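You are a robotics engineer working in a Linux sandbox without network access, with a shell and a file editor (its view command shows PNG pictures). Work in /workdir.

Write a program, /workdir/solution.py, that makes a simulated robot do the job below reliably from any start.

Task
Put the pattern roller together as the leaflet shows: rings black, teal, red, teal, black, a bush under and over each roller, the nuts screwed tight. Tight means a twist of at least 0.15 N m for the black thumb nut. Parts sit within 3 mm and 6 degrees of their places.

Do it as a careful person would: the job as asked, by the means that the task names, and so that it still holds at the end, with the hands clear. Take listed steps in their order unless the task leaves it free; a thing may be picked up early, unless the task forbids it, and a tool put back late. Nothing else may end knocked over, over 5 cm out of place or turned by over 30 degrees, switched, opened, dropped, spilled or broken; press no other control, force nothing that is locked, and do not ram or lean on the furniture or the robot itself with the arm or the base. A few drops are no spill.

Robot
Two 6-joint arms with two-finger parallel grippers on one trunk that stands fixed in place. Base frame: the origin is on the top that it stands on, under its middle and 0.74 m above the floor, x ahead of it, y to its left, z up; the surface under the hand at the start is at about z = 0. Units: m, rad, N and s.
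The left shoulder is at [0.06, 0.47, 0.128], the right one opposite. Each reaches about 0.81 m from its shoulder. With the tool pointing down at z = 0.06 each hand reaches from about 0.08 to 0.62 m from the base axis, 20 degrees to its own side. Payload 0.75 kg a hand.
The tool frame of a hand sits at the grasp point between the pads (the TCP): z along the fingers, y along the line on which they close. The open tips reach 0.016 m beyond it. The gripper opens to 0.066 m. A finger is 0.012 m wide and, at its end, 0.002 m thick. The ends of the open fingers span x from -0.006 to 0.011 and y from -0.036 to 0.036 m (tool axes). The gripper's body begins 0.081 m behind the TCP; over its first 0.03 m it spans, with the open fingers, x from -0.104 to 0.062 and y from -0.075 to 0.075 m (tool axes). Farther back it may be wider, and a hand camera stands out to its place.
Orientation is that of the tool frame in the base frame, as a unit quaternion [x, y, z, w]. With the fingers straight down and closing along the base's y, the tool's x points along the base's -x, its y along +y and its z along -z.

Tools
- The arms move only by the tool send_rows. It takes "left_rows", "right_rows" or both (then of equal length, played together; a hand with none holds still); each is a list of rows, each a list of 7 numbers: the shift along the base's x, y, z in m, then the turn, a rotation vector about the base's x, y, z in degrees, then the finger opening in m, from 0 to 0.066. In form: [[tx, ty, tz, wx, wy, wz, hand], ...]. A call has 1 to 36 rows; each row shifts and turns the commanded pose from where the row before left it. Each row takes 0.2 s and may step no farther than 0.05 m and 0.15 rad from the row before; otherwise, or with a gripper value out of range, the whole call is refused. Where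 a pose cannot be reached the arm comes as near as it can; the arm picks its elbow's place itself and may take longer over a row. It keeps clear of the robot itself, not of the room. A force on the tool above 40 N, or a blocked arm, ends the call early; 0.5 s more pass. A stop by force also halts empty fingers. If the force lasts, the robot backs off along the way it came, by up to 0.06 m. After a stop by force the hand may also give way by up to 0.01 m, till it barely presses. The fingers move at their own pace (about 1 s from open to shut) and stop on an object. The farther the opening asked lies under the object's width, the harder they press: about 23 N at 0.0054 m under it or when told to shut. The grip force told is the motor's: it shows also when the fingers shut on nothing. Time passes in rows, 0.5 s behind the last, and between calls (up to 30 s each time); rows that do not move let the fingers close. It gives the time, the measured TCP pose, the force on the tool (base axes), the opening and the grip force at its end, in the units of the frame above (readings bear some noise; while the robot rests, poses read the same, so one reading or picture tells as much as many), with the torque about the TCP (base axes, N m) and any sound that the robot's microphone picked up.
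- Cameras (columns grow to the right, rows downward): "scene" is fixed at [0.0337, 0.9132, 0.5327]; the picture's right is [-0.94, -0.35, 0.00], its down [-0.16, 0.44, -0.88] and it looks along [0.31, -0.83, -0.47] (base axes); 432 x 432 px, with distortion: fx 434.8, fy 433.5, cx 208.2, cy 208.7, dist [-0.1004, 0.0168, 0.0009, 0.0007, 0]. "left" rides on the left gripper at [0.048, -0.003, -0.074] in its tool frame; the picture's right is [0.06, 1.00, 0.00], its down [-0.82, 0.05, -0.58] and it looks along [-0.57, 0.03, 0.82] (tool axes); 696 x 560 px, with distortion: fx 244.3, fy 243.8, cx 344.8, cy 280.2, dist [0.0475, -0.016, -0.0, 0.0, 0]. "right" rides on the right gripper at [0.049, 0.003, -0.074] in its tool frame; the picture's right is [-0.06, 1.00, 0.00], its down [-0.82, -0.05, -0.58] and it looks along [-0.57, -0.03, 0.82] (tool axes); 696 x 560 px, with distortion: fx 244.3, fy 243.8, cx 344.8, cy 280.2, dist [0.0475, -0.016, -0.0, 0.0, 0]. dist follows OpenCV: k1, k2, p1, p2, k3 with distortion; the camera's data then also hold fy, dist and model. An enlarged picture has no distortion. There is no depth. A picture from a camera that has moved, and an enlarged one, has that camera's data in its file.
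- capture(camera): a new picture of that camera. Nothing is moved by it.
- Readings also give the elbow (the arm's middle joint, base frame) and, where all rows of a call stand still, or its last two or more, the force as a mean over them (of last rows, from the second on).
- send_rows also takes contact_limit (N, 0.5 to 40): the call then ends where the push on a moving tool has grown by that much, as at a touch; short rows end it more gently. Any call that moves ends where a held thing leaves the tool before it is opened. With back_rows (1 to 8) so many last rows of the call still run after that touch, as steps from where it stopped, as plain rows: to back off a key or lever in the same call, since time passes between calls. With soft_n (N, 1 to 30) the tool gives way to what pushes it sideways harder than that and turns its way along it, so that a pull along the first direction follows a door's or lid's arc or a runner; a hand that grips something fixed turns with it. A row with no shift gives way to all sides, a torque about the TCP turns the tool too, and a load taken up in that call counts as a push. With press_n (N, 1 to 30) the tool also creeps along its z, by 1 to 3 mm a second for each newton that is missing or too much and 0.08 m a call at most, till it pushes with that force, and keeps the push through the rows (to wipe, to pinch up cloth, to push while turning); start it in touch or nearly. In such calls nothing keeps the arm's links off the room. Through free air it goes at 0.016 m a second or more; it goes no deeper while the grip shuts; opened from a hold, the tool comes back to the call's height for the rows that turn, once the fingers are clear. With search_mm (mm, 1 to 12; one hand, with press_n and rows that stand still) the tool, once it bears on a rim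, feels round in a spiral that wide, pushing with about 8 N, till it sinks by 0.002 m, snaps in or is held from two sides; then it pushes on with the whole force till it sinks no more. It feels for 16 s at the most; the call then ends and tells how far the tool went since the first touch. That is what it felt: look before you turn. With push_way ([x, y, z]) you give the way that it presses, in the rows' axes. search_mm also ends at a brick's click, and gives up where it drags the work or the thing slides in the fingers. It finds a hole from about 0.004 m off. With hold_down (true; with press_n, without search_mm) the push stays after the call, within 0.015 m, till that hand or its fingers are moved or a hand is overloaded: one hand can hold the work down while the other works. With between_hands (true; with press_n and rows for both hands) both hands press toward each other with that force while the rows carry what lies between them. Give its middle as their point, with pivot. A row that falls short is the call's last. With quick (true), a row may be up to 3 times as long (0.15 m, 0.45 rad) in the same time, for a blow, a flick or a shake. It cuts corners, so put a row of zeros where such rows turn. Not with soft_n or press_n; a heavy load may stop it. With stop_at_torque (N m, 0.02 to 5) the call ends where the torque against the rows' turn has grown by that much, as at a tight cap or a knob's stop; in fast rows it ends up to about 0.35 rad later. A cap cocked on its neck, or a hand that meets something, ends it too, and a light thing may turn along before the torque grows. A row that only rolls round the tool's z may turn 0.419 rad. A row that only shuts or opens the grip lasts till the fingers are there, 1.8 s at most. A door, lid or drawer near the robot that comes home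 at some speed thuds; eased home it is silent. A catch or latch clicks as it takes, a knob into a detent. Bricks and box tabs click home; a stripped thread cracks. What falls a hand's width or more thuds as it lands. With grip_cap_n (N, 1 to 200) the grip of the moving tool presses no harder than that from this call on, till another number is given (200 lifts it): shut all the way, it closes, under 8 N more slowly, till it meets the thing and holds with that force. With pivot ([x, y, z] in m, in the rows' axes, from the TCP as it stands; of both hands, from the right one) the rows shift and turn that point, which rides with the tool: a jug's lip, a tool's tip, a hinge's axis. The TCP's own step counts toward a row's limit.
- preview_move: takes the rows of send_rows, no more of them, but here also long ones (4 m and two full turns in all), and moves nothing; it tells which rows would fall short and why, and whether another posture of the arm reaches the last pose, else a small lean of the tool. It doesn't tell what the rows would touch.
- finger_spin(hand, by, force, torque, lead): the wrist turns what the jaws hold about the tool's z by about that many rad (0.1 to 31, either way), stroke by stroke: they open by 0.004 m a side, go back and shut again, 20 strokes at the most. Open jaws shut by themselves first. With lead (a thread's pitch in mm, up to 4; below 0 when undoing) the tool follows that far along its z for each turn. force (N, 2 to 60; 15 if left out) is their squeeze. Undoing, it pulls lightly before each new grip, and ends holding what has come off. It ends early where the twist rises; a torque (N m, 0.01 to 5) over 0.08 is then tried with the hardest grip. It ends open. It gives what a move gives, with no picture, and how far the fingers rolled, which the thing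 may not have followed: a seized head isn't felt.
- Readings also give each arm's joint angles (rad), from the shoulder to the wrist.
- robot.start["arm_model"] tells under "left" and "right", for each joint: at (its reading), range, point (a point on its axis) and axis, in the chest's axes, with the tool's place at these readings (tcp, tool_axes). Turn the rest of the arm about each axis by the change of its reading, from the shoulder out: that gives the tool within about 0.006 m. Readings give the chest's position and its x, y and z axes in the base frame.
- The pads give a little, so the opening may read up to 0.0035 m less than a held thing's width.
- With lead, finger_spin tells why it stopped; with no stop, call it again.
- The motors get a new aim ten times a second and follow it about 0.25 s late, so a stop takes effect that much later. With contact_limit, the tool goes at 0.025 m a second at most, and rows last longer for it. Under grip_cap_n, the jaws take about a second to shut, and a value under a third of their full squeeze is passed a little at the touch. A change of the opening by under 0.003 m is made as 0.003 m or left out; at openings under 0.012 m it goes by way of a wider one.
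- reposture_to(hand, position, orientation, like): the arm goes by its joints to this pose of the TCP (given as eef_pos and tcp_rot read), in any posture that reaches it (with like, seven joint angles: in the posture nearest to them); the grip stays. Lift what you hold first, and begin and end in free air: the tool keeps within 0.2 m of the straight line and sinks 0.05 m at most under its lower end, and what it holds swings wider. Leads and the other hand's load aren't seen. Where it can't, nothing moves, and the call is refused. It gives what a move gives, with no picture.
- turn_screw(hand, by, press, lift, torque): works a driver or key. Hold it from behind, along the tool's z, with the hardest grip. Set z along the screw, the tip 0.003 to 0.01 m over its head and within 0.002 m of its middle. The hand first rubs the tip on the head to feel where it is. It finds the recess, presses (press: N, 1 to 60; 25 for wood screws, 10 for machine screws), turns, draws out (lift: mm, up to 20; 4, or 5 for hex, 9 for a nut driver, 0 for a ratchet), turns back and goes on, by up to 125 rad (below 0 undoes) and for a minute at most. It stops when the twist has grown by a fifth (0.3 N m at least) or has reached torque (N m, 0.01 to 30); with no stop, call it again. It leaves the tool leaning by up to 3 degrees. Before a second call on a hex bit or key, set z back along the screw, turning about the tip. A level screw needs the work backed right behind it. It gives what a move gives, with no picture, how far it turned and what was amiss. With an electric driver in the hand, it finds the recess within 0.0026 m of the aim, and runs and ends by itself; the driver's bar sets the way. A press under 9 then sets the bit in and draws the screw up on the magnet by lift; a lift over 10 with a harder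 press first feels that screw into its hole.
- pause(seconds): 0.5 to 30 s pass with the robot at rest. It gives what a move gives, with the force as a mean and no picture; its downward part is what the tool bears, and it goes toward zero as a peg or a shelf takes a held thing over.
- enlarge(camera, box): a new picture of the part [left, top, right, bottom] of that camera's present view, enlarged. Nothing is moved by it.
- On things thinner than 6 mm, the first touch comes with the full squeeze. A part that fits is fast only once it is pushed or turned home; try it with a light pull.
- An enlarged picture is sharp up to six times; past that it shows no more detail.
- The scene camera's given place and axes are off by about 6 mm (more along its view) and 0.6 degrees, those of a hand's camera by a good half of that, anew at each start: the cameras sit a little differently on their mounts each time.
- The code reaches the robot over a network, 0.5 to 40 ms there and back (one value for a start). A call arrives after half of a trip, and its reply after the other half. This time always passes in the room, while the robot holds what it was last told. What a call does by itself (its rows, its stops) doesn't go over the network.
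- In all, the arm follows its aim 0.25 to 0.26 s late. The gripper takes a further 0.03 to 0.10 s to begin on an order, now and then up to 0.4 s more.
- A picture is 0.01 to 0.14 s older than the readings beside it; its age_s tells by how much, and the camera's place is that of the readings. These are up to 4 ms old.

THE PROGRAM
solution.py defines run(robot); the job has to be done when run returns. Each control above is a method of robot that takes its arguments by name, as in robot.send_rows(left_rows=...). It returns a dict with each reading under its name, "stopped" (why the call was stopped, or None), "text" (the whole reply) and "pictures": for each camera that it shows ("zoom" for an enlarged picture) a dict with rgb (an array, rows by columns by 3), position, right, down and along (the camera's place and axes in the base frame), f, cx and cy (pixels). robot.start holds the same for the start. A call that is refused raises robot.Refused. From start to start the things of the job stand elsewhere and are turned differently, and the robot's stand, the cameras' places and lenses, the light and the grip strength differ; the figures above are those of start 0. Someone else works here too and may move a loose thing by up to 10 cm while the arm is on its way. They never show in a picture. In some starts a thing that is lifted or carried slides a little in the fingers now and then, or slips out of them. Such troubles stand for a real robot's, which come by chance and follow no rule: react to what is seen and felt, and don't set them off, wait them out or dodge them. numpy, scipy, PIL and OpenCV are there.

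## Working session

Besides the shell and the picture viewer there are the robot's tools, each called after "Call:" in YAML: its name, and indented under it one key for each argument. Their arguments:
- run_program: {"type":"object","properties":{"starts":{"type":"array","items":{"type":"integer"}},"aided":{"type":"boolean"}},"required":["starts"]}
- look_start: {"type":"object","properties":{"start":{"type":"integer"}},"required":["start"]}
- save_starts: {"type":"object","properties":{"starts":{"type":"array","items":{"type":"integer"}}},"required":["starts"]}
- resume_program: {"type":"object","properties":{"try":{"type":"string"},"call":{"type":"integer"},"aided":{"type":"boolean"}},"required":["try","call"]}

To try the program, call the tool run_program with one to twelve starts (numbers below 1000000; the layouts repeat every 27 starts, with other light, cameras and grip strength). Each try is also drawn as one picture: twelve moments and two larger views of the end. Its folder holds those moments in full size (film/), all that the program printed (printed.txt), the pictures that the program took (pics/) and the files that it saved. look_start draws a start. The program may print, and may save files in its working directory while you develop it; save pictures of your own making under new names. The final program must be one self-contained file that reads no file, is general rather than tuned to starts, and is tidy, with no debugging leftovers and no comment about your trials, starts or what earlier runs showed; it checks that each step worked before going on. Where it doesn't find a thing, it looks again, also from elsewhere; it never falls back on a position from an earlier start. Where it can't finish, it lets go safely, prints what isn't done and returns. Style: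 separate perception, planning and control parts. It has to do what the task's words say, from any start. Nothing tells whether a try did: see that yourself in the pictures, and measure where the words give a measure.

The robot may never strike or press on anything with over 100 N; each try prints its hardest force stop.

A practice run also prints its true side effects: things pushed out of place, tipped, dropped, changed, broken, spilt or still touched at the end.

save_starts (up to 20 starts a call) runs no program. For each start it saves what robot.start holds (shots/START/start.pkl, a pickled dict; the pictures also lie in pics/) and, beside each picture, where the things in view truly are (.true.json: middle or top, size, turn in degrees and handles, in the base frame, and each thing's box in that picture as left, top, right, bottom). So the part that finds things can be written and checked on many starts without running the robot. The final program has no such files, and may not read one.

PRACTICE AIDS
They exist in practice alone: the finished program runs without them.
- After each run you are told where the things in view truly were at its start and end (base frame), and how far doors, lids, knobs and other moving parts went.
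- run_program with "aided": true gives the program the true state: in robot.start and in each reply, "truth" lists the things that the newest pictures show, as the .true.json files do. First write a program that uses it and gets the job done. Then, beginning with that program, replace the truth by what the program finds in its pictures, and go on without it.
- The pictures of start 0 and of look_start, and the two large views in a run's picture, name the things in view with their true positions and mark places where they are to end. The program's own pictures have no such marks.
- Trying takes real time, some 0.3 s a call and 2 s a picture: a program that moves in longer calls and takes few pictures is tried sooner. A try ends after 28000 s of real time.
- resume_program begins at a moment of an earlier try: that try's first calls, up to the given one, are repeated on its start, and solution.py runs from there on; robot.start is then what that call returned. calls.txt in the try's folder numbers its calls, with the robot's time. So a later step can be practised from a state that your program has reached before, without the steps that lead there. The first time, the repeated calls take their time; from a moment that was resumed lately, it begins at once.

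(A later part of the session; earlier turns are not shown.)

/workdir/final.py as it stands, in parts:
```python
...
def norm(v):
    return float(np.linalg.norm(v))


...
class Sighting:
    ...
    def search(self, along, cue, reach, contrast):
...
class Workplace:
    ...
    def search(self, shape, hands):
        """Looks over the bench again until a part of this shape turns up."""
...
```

```bash
cd /workdir && cat src/50_control.py; cat dev/offline.py | head -60
```

```text
# ======================================================================================
# Control: one arm with its gripper and camera
# ======================================================================================

class Link:
    """The robot, with its newest readings."""

    def __init__(self, robot):
        self.robot, self.readings = robot, dict(robot.start)

    def call(self, name, **arguments):
        try:
            reply = getattr(self.robot, name)(**arguments)
        except self.robot.Refused as refusal:
            raise Trouble(f"{name} was refused: {refusal}")
        self.readings.update({key: value for key, value in reply.items() if key != "pictures"})
        return reply


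class Hand:
    """The joints are soft, so their aims have to lead them by what friction and weight take."""

    FRICTION = np.array([0.005, 0.010, 0.009, 0.003, 0.003, 0.0065])
    SAG_PER_LEVER = np.array([0, 0.035, 0.010, 0.05, 0.02, 0])
    RUN_UP = np.array([0.010, 0.012, 0.016, 0.02, 0.025, 0.03])

    def __init__(self, link, side):
        self.link, self.side = link, side
        start = link.robot.start
        self.chain = Chain(start["arm_model"][side], np.array(start["chest position"]))
        self.told_mount = inverse(self.told) @ View(start["pictures"][side]).told
        self.model = Kinematics(self.chain, self.told_mount)
        self.first_view = self.view_of(start["pictures"][side])
        self.lens = copy.copy(self.first_view)
        self.opening, self.load, self.held_width, self.idle_twists = WIDE_OPEN, None, 0.0, []
        self.forget_aim()

    def reading(self, name):
        return self.link.readings[f"{self.side}_{name}"]

    @property
    def told(self):
        return pose(self.reading("eef_pos"), Rotation.from_quat(self.reading("tcp_rot")).as_matrix())

    @property
    def width(self):
        return self.reading("width")

    @property
    def has_load(self):
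        return self.load is not None and self.width > 0.6 * self.held_width

    def joints_at(self, told):
        read = np.array(self.reading("joint angles"))[MOVING_JOINTS] * self.chain.signs
        q = self.chain.solve(told, read)
        return q if q is not None and np.abs(q - read).max() < 0.15 else read

    @property
    def q(self):
        return self.joints_at(self.told)

    @property
    def tool(self):
        return self.model.tool(self.q)

    def aim_for(self, q):
        points, axes = self.chain.axes(q)
        levers = (axes * np.cross(apply(self.chain.forward(q), (0, 0, -0.11)) - points, EZ)).sum(1)
        return nudged(self.chain.forward(q + self.FRICTION * self.heading + self.SAG_PER_LEVER * levers), self.bias)

    def forget_aim(self):
        """After a stop the robot aims at about where it stands."""
        self.wish, self.heading, self.bias = self.q, np.zeros(6), np.zeros(6)
        self.aim, self.aim_known = self.aim_for(self.wish), False

    def fix_aim(self):
        """In free air, tells the robot its aim outright. Where it refuses, the next chance is taken."""
        if not self.aim_known:
            with contextlib.suppress(Trouble):
                self.link.call("reposture_to", hand=self.side, position=self.aim[:3, 3].tolist(), like=list(self.reading("joint angles")),
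                               orientation=Rotation.from_matrix(self.aim[:3, :3]).as_quat().tolist())
                self.aim_known = True

    def trim(self, gain):
        """At rest in free air, takes up what the arm still lags behind."""
        self.wish = self.q
        self.bias = self.bias + gain * gap(self.aim_for(self.wish), self.aim)

    def send(self, postures, opening=None, **options):
        """Plays a row for each posture (None: stand still), more for a long step. Tells whether all were played."""
        self.opening = self.opening if opening is None else float(np.clip(opening, 0, WIDE_OPEN))
        steps = []
        for q in postures:
            step = np.zeros(6)
            if q is not None:
                self.heading, self.wish = np.clip(self.heading + (q - self.wish) / 0.001, -1, 1), q
                step = gap(self.aim, self.aim_for(q))
                self.aim = nudged(self.aim, step)
            count = 1 + int(max(norm(step[:3]) / 0.049, norm(step[3:]) / 0.148))
            steps += [step / count] * count
        return self.play(steps, **options)

    def play(self, steps, **options):
        for first in range(0, len(steps), 36):
            rows = [[*map(float, step[:3]), *map(float, step[3:] / DEG), self.opening] for step in steps[first:first + 36]]
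            reply = self.link.call("send_rows", **{f"{self.side}_rows": rows}, **options)
            if reply["stopped"] or any("out of reach" in key for key in reply):
                self.forget_aim()
                return False
        return True

    def roll(self, to, pace=0.41):
        """Turns the last joint to an angle. Returns the torque that holds against that turn at the end."""
        by = to - self.wish[5]
        count, step = 1 + int(abs(by) / pace), np.r_[0, 0, 0, by * self.aim[:3, 2]]
        self.aim, self.wish = nudged(self.aim, step), np.r_[self.wish[:5], to]
        if not self.play([step / count] * count):
            raise Trouble(f"the {self.side} wrist was held up: {self.link.readings['stopped'] or 'out of reach'}")
        return -math.copysign(1, by) * float(self.told[:3, 2] @ self.reading("torque"))

    def move(self, postures, opening=None, **options):
        if not self.send(postures, opening, **options):
            raise Trouble(f"the {self.side} arm was held up: {self.link.readings['stopped'] or 'out of reach'}")

    def grip(self, opening, **options):
        self.send([None], opening, **options)
        return self.width

    def posture(self, T):
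        q = self.model.solve(T, slack=0.035)
        if q is None:
            raise Trouble(f"the {self.side} hand can't reach there")
        return q

    def straight(self, start, end, step):
        """Postures along a straight way between two tool poses."""
        way = gap(start, end)
        count = 1 + int(max(norm(way[:3]), 0.3 * norm(way[3:])) / step)
        return [self.posture(nudged(start, way * (i + 1) / count)) for i in range(count)]

    def swing_to(self, stops, opening=None):
        """Goes by way of these postures, pausing at each."""
        postures = []
        for a, b in zip([self.q, *stops], stops):
            postures += [*way_through([a, b], 0.04), None]
        self.move(postures, opening)
        self.fix_aim()
        self.trim(0.5)

    def slide(self, T, step=8 * MM, **options):
        """Goes straight on to T."""
        self.move(self.straight(self.model.tool(self.wish), T, step) + [None], **options)

    def rub(self, T, reach, bearings):
        """Strokes to and fro through T, level, along each of these bearings."""
        strokes = [shifted(T, share * reach * about_z(bearing)[:, 0]) for bearing in bearings for share in (1, 1, 0.3, -0.3, -1, -1, 0)]
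        self.move([self.posture(there) for there in strokes] + [None])

    def settle(self, T, tolerance, way=-EZ, point=(0, 0, 0)):
        """Brings a point of the tool to rest at T along the way given, so that friction holds every joint back alike each time."""
        q, bias = self.posture(T), self.bias
        change = self.posture(shifted(T, 4 * MM * way)) - q
        signs = np.where(np.abs(change) > 3e-4, np.sign(change), np.sign(q - self.q + 1e-9))
        for attempt in range(11):
            self.move([q - signs * self.RUN_UP * share for share in (1, 1, 0.5, 0)] + [None])
            miss = apply(self.tool, point) - apply(T, point)
            across = norm(miss - (miss @ way) * way)
            if across < tolerance + 0.018 * MM * attempt ** 2 and abs(miss @ way) < 2 * MM + tolerance:
                break
            if attempt and across > 6.5 * MM:
                self.bias = bias
                raise Trouble(f"the {self.side} hand is held back")
            self.trim(1.0 if attempt == 0 else 0.6)
        self.wish = q
        note("settled", attempt, across / MM, miss @ way / MM)

    def look(self, points=None, finest=0.15 * MM):
        """A picture: the whole one, or one enlarged to show these points with pixels no finer than that."""
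        zoom = 1.0
        if points is not None:
            self.lens.T = self.model.camera(self.q)
            uv, pixel = np.clip(self.lens.project(points), 0, self.lens.size), self.lens.pixel_size(points.mean(0))
            zoom = min(pixel / finest, *(self.lens.size / (np.ptp(uv, axis=0) + 24 * MM / pixel)))
        if zoom < 1.2:
            picture = self.link.call("capture", camera=self.side)["pictures"][self.side]
        else:
            half = self.lens.size / zoom / 2
            middle = np.clip((uv.min(0) + uv.max(0)) / 2, half, self.lens.size - half)
            box = [int(v) for v in (*(middle - half), *(middle + half))]
            picture = self.link.call("enlarge", camera=self.side, box=box)["pictures"]["zoom"]
        return self.view_of(picture)

    def present_lens(self):
        """The lens with what the fingers hide at their present opening."""
        lens = copy.copy(self.lens)
        lens.T, lens.free = self.model.mount, np.ones_like(lens.free)
        Fingers(self.width).mask(lens, pose())
        return lens

    def view_of(self, picture):
        view = View(picture)
        view.hand, view.opening = self, self.width
        view.q = self.joints_at(view.told @ inverse(self.told_mount))
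        view.T = self.model.camera(view.q)
        Fingers(view.opening).mask(view, self.model.tool(view.q))
        return view
import sys; sys.path.insert(0,'/workdir/dev')
from lab import *
from truth import layout
NM={'white bush':BUSH,'red leaf ring':RED_RING,'black thumb nut':NUT,'foam feed roller':FOAM,'black stripe ring':BLACK_RING,'teal dot ring':TEAL_RING,'roller handle':HANDLE,'blue side plate':PLATE}
def models():
    s=pickle.load(open('/workdir/shots/0/start.pkl','rb')); out={}
    for side in('left','right'):
        C=Chain(s['arm_model'][side],np.array(s['chest position'])); T=pose(s[side+'_eef_pos'],Rotation.from_quat(s[side+'_tcp_rot']).as_matrix())
        m=Kinematics(C,inverse(T)@View(s['pictures'][side]).told); m.restart(pose([-.33,-.04,0])); out[side]=m
    return out
def scene_of(k,rng=np.random.default_rng(0)):
    S=Scene(); off=np.array([.344,.026,0]) if k==8 else np.array([.33,.04,0])
    for t in layout(k):
        if t['name'] not in NM: continue
        sh=NM[t['name']]; c=np.array(t['centre'])-off; tl=t['tilt']
        if sh is HANDLE:
            R=about_z((t['yaw']+90)*DEG)@(about_y(77*DEG) if tl>60 else turn(tl*DEG*EX)); T=pose(c+R@[0,.061,0],R)
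        elif tl<3 or tl>177: T=pose(c)
        else:
            b=np.abs(c[:2]-BOARD.centre[:2])-BOARD.half[:2]; o=np.sign(c[:2]-BOARD.centre[:2])*(b==b.max())
            T=pose(c,leaning(math.atan2(o[1],o[0]) if tl<70 else rng.uniform(0,6.28),tl))
        S.loose.append(Part(sh,T))
    return S
STEPS=[(BUSH,END_ROD,41),(BUSH,MIDDLE_ROD,41),(BLACK_RING,END_ROD,50),(TEAL_RING,END_ROD,63),(RED_RING,END_ROD,80),(TEAL_RING,END_ROD,116),(BLACK_RING,END_ROD,133),(FOAM,MIDDLE_ROD,50),(BUSH,END_ROD,146),(BUSH,MIDDLE_ROD,146),(HANDLE,POST,41),(PLATE,0,156)]
if __name__=='__main__':
  M=models(); park={s:M[s].solve(pose([-.08,.42*(1 if s=='left' else -1.1),.27],tool_axes(0))) for s in M}
  for k in map(int,sys.argv[1:]):
    S=scene_of(k); out=''; t0=time.time()
    for sh,stud,b in STEPS:
        seat=stud_seat(sh,stud,b*MM); best=None
        for part in S.trusted(sh):
            for s,m in M.items():
                o='left' if s=='right' else 'right'; oth=arm_solids(M[o],park[o])
                p=plan_transfer(m,S,oth,part,seat,park[s])
                if p and (best is None or p.cost<best[0].cost): best=(p,part,s,plan_put(m,S.solids(part)+oth,p.hold,seat))
        if best is None: out+=' '+sh.name.upper()+'!!'; part=S.trusted(sh)[0] if S.trusted(sh) else None
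        else:
            p,part,s,put=best; a=inverse(p.hold.held)[:3,2]; out+=' %s%s%.0f/%.1f/%.0f'%(sh.name[0],s[0].upper(),math.copysign(angle(a,-EZ),-p.hold.held[0,2])/DEG,p.cost,put.release*1e3)
        if part: S.loose.remove(part); part.T=seat.poses[0][0]; S.mounted.append(part)
    print(k,out,'%.0fs'%(time.time()-t0),flush=True)
```

```bash
cd /workdir && ls -d runs/0[23]* | awk -F_ '{print $1}' | sort | uniq -c | tr '\n' ';'; echo; grep -H "left the tool\|slipped out" runs/*/out.txt runs/*/printed.txt | cut -c1-170
```

```text
      1 runs/020;      1 runs/021;      1 runs/022;      1 runs/023;      1 runs/024;      1 runs/025;      1 runs/026;      1 runs/027;      6 runs/028;     10 runs/029;      1 runs/030;     12 runs/031;      1 runs/032;     12 runs/033;      1 runs/034;     12 runs/035;     12 runs/036;      6 runs/037;     12 runs/038;
runs/021_start2/out.txt:  slip t 996 q6 -0.396 tz -0.016 w 0.0 f 26 z 186.1 stopped in row 5 (right hand): the held thing left the tool; the commanded pose is now the mea
runs/022_start2/out.txt:thumb nut, square post: the right wrist was held up: stopped in row 7 (right hand): the held thing left the tool; the commanded pose is now the me
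runs/023_start2/out.txt:fwd t 877 q6 0.476 tz 0.15 w 0.0 f 25 [324.8 -16.9 191.3] stopped in row 1 (right hand): the held thing left the tool; the commanded pose is now t
runs/029_start144/out.txt:thumb nut, middle rod: the left wrist was held up: stopped in row 1 (left hand): the held thing left the tool; the commanded pose is now the mea
runs/029_start148/out.txt:thumb nut, square post: the right wrist was held up: stopped in row 1 (right hand): the held thing left the tool; the commanded pose is now the 
runs/029_start155/out.txt:thumb nut, square post: the right wrist was held up: stopped in row 1 (right hand): the held thing left the tool; the commanded pose is now the 
runs/031_start141/out.txt:handle, square post: the right arm was held up: stopped in row 6 (right hand): the held thing left the tool; the commanded pose is now the measu
runs/031_start153/out.txt:thumb nut, square post: the right wrist was held up: stopped in row 1 (right hand): the held thing left the tool; the commanded pose is now the 
runs/031_start153/out.txt:thumb nut, square post: the right wrist was held up: stopped in row 1 (right hand): the held thing left the tool; the commanded pose is now the 
runs/032_start136/out.txt:lab.Trouble: the right wrist was held up: stopped in row 21 (right hand): the held thing left the tool; the commanded pose is now the measured o
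runs/033_start165/out.txt:handle, square post: the right arm was held up: stopped in row 5 (right hand): the held thing left the tool; the commanded pose is now the measu
runs/033_start168/out.txt:thumb nut, end rod: the left wrist was held up: stopped in row 1 (left hand): the held thing left the tool; the commanded pose is now the measur
runs/034_start158/out.txt:going over the nuts: the left wrist was held up: stopped in row 1 (left hand): the held thing left the tool; the commanded pose is now the measu
runs/035_start196/out.txt:thumb nut, square post: the right wrist was held up: stopped in row 7 (right hand): the held thing left the tool; the commanded pose is now the 
runs/038_start220/printed.txt:side plate, middle rod: the right arm was held up: stopped in row 10 (right hand): the held thing left the tool; the commanded pose is now t
```

```bash
cd /workdir && for f in runs/03[345]_*/out.txt; do awk -v f=$f '/== side plate/{p=1} /== thumb nut/{p=0} p&&/ held /{printf "%s | ", $0} END{print f}' $f; done | sed 's/ p[0-9]* held//g' | cut -c1-260 | tail -42
```

```text
 683 0.85 295 [-1.2  0.1 -0.7] [ 0.3 -0.2  0.3] |  690 0.84 252 [ 1.  -0.2  2.7] [ 1.  -0.3 -0.2] | runs/033_start139/out.txt
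 669 0.73 311 [-0.7  0.1  0. ] [ 0.3 -0.  -0.1] |  673 0.69 311 [-0.3  0.   0.2] [-0.1 -0.6  0.1] | runs/033_start158/out.txt
 645 0.82 298 [-1.7 -0.1 -0.2] [-0.2 -0.3  0.1] |  648 0.78 297 [-0.   0.1  0. ] [-0.5 -0.2  0.2] | runs/033_start161/out.txt
 689 0.81 295 [-0.5 -0.1  0.3] [-0.1 -0.2  0.1] |  692 0.77 296 [-0.   0.1 -0.1] [-0.4 -0.2  0.2] | runs/033_start162/out.txt
 725 0.77 289 [-0.4 -0.   0.1] [-0.4 -0.2  0.4] |  728 0.71 289 [-0.   0.1 -0.2] [-0.6 -0.3  0.3] | runs/033_start163/out.txt
 610 0.75 310 [ 0.4 -0.1 -0.3] [ 0.6 -0.2  0.3] |  616 0.77 271 [-0.1 -0.2  0. ] [ 0.8 -0.3 -0.2] | runs/033_start164/out.txt
 787 0.82 281 [ 1.9  0.2 -0.4] [ 0.8 -0.  -0.2] |  789 0.76 285 [ 0.1 -0.2  0. ] [-0.1  0.1  0.2] | runs/033_start165/out.txt
 630 0.75 294 [-1.9 -0.   0.4] [ 0.4 -0.   0.9] |  632 0.69 291 [ 0.   0.2 -0.2] [-0.8 -0.3  0.4] | runs/033_start166/out.txt
 656 0.87 298 [-1.  -0.   0.5] [ 0.4 -0.2 -0.2] |  658 0.84 297 [-0.   0.1 -0. ] [-0.3 -0.2  0.1] | runs/033_start167/out.txt
 626 0.80 302 [-0.3  0.   0.7] [ 0.1 -0.2 -0.3] |  628 0.80 300 [-0.   0.  -0.2] [-0.9 -0.2  0.6] | runs/033_start168/out.txt
 684 0.81 305 [-1.1 -0.   0.6] [ 0.2  0.2 -0.3] |  686 0.82 304 [-0.1  0.1 -0.2] [-0.5 -0.2  0.3] | runs/033_start169/out.txt
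 713 0.83 306 [ 0.8 -0.   0.4] [-0.  -0.1  0. ] |  719 0.85 266 [ 0.1 -0.2  0.1] [ 0.7 -0.1 -0.2] | runs/033_start170/out.txt
runs/034_start158/out.txt
 684 0.83 320 [-0.1  0.  -0.2] [ 0.4 -0.2  0.3] |  688 0.77 320 [-0.2  0.   0.2] [ 0.  -0.3 -0. ] | runs/035_start171/out.txt
 638 0.85 312 [-0.1  0.1 -0. ] [ 0.2 -0.1 -0. ] |  642 0.87 276 [-0.   0.1 -0. ] [-0.9 -0.2  0.4] | runs/035_start173/out.txt
 687 0.88 288 [ 0.1  0.1 -0. ] [ 0.2 -0.1 -0.1] |  692 0.85 286 [0.  0.  0.1] [-0.2 -0.2  0. ] | runs/035_start174/out.txt
 655 0.82 301 [-0.6 -0.1  0.1] [-0.3 -0.1  0. ] |  657 0.78 302 [-0.   0.1 -0.1] [-0.5 -0.2  0.2] | runs/035_start175/out.txt
 664 0.83 306 [ 0.1 -0.  -0. ] [ 0.2 -0.  -0. ] |  671 0.85 271 [ 0.  -0.2  0.1] [ 0.9 -0.3 -0.3] | runs/035_start177/out.txt
 578 0.84 300 [-0.2  0.  -0.2] [ 0.4  0.1 -0.1] |  580 0.79 296 [ 0.   0.  -0.1] [-0.5 -0.3  0.3] | runs/035_start178/out.txt
 609 0.87 276 [-0.5  0.1 -0. ] [ 0.3 -0.3  0. ] |  614 0.81 275 [0.  0.  0.2] [-0.  -0.3 -0. ] |  654 0.67 265 [2.1 0.1 8.9] [-1.6 -0.3  0.3] | runs/035_start181/out.txt
 757 0.84 300 [ 0.6 -0.   0.3] [-0. -0.  0.] |  760 0.79 304 [ 0.  0. -0.] [-0.6 -0.1  0.3] | runs/035_start182/out.txt
 613 0.81 281 [-1.   0.2  0.7] [-0.  -0.2 -0.1] |  615 0.76 282 [ 0.  -0.3 -0. ] [-0.2 -0.   0.3] | runs/035_start183/out.txt
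 708 0.84 277 [0.4 0.2 0.1] [ 1.  -0.5 -0.1] |  711 0.77 280 [ 0.1 -0.2  0. ] [0.3 0.  0. ] | runs/035_start185/out.txt
 693 0.86 278 [0.8 0.2 0.2] [ 0.1 -0.  -0. ] |  696 0.79 279 [ 0.  -0.1 -0.1] [ 0.1 -0.   0. ] | runs/035_start186/out.txt
 680 0.78 304 [-0.3 -0.1  0.2] [-0.1 -0.3  0. ] |  682 0.77 301 [-0.   0.  -0.2] [-0.7 -0.3  0.5] | runs/035_start196/out.txt
```

```bash
cd /workdir && cat > dev/slides.py <<'E'
import glob,re,numpy as np
for f in sorted(glob.glob('runs/02[89]_*/out.txt')+glob.glob('runs/03[135]_*/out.txt')):
    name=None;n=0;out=[]
    for l in open(f):
        m=re.search(r' == (.*)',l)
        if m: name=m.group(1)
        if ' grip ' in l: n=0
        m=re.search(r' held ([\d.]+) (\d+) \[([^\]]*)\] \[([^\]]*)\]',l)
        if m:
            n+=1; d=np.array(m.group(3).split(),float); r=np.array(m.group(4).split(),float)
            if n==2 and float(m.group(1))>.45 and (np.linalg.norm(d)>2.0 or np.linalg.norm(r)>4): out.append('%s %s %s'%(name[:10],d,r))
    if out: print(f[5:18],' | '.join(out))
E
python dev/slides.py | cut -c1-330; grep -B6 -A12 "left the tool" runs/033_start165/out.txt | cut -c1-200
```

```text
028_start115/ white bush [ 2.4  0.2 -1. ] [0.1 0.3 0.1] | red ring e [0.4 0.1 3.1] [-0.3  0.3 -0. ]
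028_start117/ teal ring  [-1.4 -0.   1.6] [ 0.2  0.8 -0. ] | handle squ [-0.9  0.3  4.1] [-1.6 -2.6 -1. ] | handle squ [-2.3  0.1  2.9] [ 0.1 -3.7  0.2]
029_start142/ white bush [-0.6 -0.1  1.8] [1.  6.4 0.8]
029_start143/ teal ring  [ 1.7 -0.  -2.4] [-1.1  1.5  0.2]
029_start144/ side plate [ 2.2 -0.2  3.9] [ 1.1 -0.4 -0.3]
029_start155/ white bush [0.5 0.1 2.3] [0.1 0.3 0. ] | red ring e [-0.6 -0.1  2.6] [ 0.5 -0.7  0.1]
029_start159/ red ring e [ 1.8 -0.  -1.9] [0.  1.7 0. ] | black ring [ 1.4 -0.  -1.8] [0.1 1.4 1.4] | white bush [-3.2  0.   3.7] [0.2 5.7 0.2]
031_start136/ thumb nut  [ 1.   0.1 -1.9] [-0.3 -2.4 -0.2]
 685 p113 step 10 call 408 cpu 94
 694 p115 examine handle [(0.84, 2)] [ -64.3 -255.8   71.5]
 694 p115 plan right 0.22 [-0.5  0.  -0.9] 0.036 0.037
 701 p116 before 0.80 451 [-0.2 -1.6  0.1] [-0.3 -0.2  0.3]
 707 p116 at part [-0.1 -0.9 -1.4]
 708 p116 grip 23.20 32.80
handle, square post: the right arm was held up: stopped in row 5 (right hand): the held thing left the tool; the commanded pose is now the measured one
 722 p119 examine handle [(0.8, 1)] [ -65.2 -255.7   71. ]
 722 p119 plan right 0.21 [-0.5  0.  -0.9] 0.036 0.037
 728 p120 before 0.81 451 [ 0.5 -1.6  0.2] [0.3 0.1 0.2]
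 731 p120 at part [-0.3  0.2 -0.3]
 732 p120 grip 23.20 33.10
 734 p121 held 0.76 385 [-0.4 -0.   0.5] [-0.1  0.1  0. ]
 739 p123 held 0.74 386 [ 0.   0.  -0.2] [ 0.  -0.1  0. ]
 739 p123 cage 0.58 70 [ 0.7 -0.8  1. ] [-0.1  0.2 -0. ]
 745 p123 settled 0.48 [0.1 0.  0. ]
 747 p123 down [-0.7  0.1 -0.7] [5.1, 14.7, 4.1]
 748 p123 down [-0.2  0.3  0.4] [7.0, 18.5, 5.0]
 750 p123 seat [-0.2  0.3 -0.5] [5.4, 17.1, 3.1] 76.38Traceback (most recent call last):
  File "/workdir/dev/slides.py", line 11, in <module>
    if n==2 and float(m.group(1))>.45 and (np.linalg.norm(d)>2.0 or np.linalg.norm(r)>4): out.append('%s %s %s'%(name[:10],d,r))
                                                                                                                 ~~~~^^^^^
TypeError: 'NoneType' object is not subscriptable
```

```bash
cd /workdir && cp -r src src_038 && cp solution.py sol_038.py && sed -n 1,200p src/10_arm.py | grep -v '^\s*$' | head -190; grep -n "^class \|^def " src/00_head.py | tr '\n' ' '
```

```text
# ======================================================================================
# Arm model
# ======================================================================================
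MOVING_JOINTS = [0, 1, 3, 4, 5, 6]
def about_z(a):
    c, s = math.cos(a), math.sin(a)
    return np.array([[c, -s, 0], [s, c, 0], [0, 0, 1]])
def about_y(a):
    c, s = math.cos(a), math.sin(a)
    return np.array([[c, 0, s], [0, 1, 0], [-s, 0, c]])
def wrap(a):
    return (a + math.pi) % (2 * math.pi) - math.pi
class Chain:
    """Ideal kinematics of one arm. Joint angles count right-handed about z, y, y, z, y, z."""
    def __init__(self, model, chest):
        points = np.array(model["point"])[MOVING_JOINTS] + chest
        hand = math.copysign(1, model["axis"][0][2])
        self.signs = np.array([hand, 1, 1, hand, 1, hand])
        self.limits = np.sort(np.array(model["range"])[MOVING_JOINTS] * self.signs[:, None], axis=1)
        at = np.array(model["at"])[MOVING_JOINTS] * self.signs
        self.shoulder = points[1]
        upper = about_z(at[0]).T @ (points[2] - points[1])
        self.upper, self.lean = norm(upper), math.atan2(upper[0], upper[2]) - at[1]
        self.fore = norm(points[4] - points[2])
        self.tool = norm(np.array(model["tcp"]) + chest - points[4])
    def links(self, q):
        """The elbow, the wrist and the tool's pose."""
        base = about_z(q[0])
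        elbow = self.shoulder + base @ about_y(q[1] + self.lean)[:, 2] * self.upper
        fore = base @ about_y(q[1] + q[2])
        wrist = elbow + fore[:, 2] * self.fore
        R = fore @ about_z(q[3]) @ about_y(q[4]) @ about_z(q[5])
        return elbow, wrist, pose(wrist + R[:, 2] * self.tool, R)
    def forward(self, q):
        return self.links(q)[2]
    def solve(self, T, near=None):
        """Joint angles for a tool pose, elbow up and wrist unflipped; None if it is out of reach."""
        w = T[:3, 3] - T[:3, 2] * self.tool - self.shoulder
        d = norm(w)
        if not abs(self.upper - self.fore) + 0.05 < d < self.upper + self.fore:
            return None
        waist, aim = math.atan2(w[1], w[0]), math.atan2(math.hypot(w[0], w[1]), w[2])
        upper = aim - math.acos((self.upper ** 2 + d * d - self.fore ** 2) / (2 * self.upper * d))
        fore = aim + math.acos((self.fore ** 2 + d * d - self.upper ** 2) / (2 * self.fore * d))
        W = (about_z(waist) @ about_y(fore)).T @ T[:3, :3]
        q = np.array([waist, upper - self.lean, fore - upper + self.lean, math.atan2(W[1, 2], W[0, 2]),
                      math.acos(max(-1.0, min(1.0, W[2, 2]))), math.atan2(W[2, 1], -W[2, 0])])
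        return q if near is None else near + wrap(q - near)
    def margin(self, q):
        """How far the joints are from their nearest end."""
        return float(min((q - self.limits[:, 0]).min(), (self.limits[:, 1] - q).min()))
    def axes(self, q):
        """A point on each joint's axis, and the axes."""
        elbow, wrist, T = self.links(q)
        base = about_z(q[0])
        fore = base @ about_y(q[1] + q[2])
        points = np.array([self.shoulder, self.shoulder, elbow, wrist, wrist, wrist])
        return points, np.array([EZ, base[:, 1], base[:, 1], fore[:, 2], fore @ about_z(q[3])[:, 1], T[:3, 2]])
class Kinematics:
    """Where the tool truly is for given joint readings. It learns from measured camera poses."""
    DOUBT = np.r_[0.01, 0.03, 0.04, 0.05, 0.05, 0.09, 30 * MM, 30 * MM, 6 * MM, 0.012, 0.012, 0.1,
                  [1.5 * MM] * 3, [0.007] * 3]
    UNMODELLED = np.linalg.inv(spread(0.9 * MM, 0.003))
    LEAST_BEND, LEAST_PITCH, LEAST_MARGIN = 0.16, 0.3, 0.04
    def __init__(self, chain, mount):
        self.chain, self.mount = chain, mount
        self.restart(pose())
    def restart(self, stand):
        """Forgets what was learnt. stand is the robot's base in the world."""
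        self.stand, self.samples = stand, []
        self.covariance = np.diag(self.DOUBT ** 2)
        self.set_errors(np.zeros(18))
    def set_errors(self, errors):
        self.errors, self.offset = errors, errors[:6]
        self.base = nudged(self.stand, errors[6:12], apply(self.stand, self.chain.shoulder))
        self.tip = nudged(pose(), errors[12:])
        self.from_base, self.from_tip = inverse(self.base), inverse(self.tip)
    def tool(self, q):
        return self.base @ self.chain.forward(q + self.offset) @ self.tip
    def camera(self, q):
        return self.tool(q) @ self.mount
    def links(self, q):
        """The shoulder, the elbow, the wrist and the tool's pose."""
        elbow, wrist, T = self.chain.links(q + self.offset)
        return (*apply(self.base, [self.chain.shoulder, elbow, wrist]), self.base @ T @ self.tip)
    def solve(self, T, slack=0.0):
        """Joint readings that put the tool at T; None where the arm can't work there."""
        q = self.chain.solve(self.from_base @ T @ self.from_tip)
        if q is None:
            return None
        q = wrap(q - self.offset)
        return q if self.ease(q) > -slack else None
    def ease(self, q):
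        """How far a posture is from the joints' ends, a stretched elbow and a straight wrist."""
        bend = q[2] + min(self.offset[2], 0) - self.chain.lean
        return min(self.chain.margin(q) - self.LEAST_MARGIN, bend - self.LEAST_BEND, q[4] - self.LEAST_PITCH)
    def slopes(self, q):
        """How the camera's pose changes with each error."""
        points, axes = self.chain.axes(q + self.offset)
        points, axes, T = apply(self.base, points), axes @ self.base[:3, :3].T, self.tool(q)
        eye, R = apply(T, self.mount[:3, 3]), T[:3, :3]
        J = np.zeros((6, 18))
        J[:3, :6], J[3:, :6] = np.cross(axes, eye - points).T, axes.T
        J[:, 6:12] = np.eye(6)
        J[:3, 9:12] = -skew(eye - points[0])
        J[:3, 12:15], J[:3, 15:], J[3:, 15:] = R, -skew(eye - T[:3, 3]) @ R, R
        return J
    def doubt(self, q):
        """Covariance of the camera's pose."""
        J = self.slopes(q)
        return J @ self.covariance @ J.T + self.UNMODELLED
    def learn(self, q, camera, information):
        weight = np.linalg.inv(np.linalg.inv(information + spread(0.05, 0.3)) + self.UNMODELLED)
        self.samples.append((q, camera, weight))
        for _ in range(3 if len(self.samples) < 8 else 1):
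            H = np.diag(self.DOUBT ** -2.0)
            pull = -H @ self.errors
            for at, seen, W in self.samples:
                J, miss = self.slopes(at), gap(self.camera(at), seen)
                if len(self.samples) > 5:
                    W = W / (1 + miss @ W @ miss / 25)
                H, pull = H + J.T @ W @ J, pull + J.T @ W @ miss
            self.covariance = np.linalg.inv(H)
            self.set_errors(self.errors + self.covariance @ pull)
24:class Trouble(Exception): 32:def unit(v): 37:def norm(v): 41:def cross(a, b): 45:def skew(v): 49:def turn(v): 54:def turn_vector(R): 63:def angle(a, b): 67:def swing(a, b): 75:def pose(p=(0, 0, 0), R=None): 83:def inverse(T): 87:def apply(T, X): 91:def shifted(T, d): 95:def nudged(T, x, pivot=None): 102:def gap(A, B): 107:def spread(shift, rotation): 112:class Cylinder: 143:class Box: 164:class Placed: 181:def rod_between(a, b, radius): 
```

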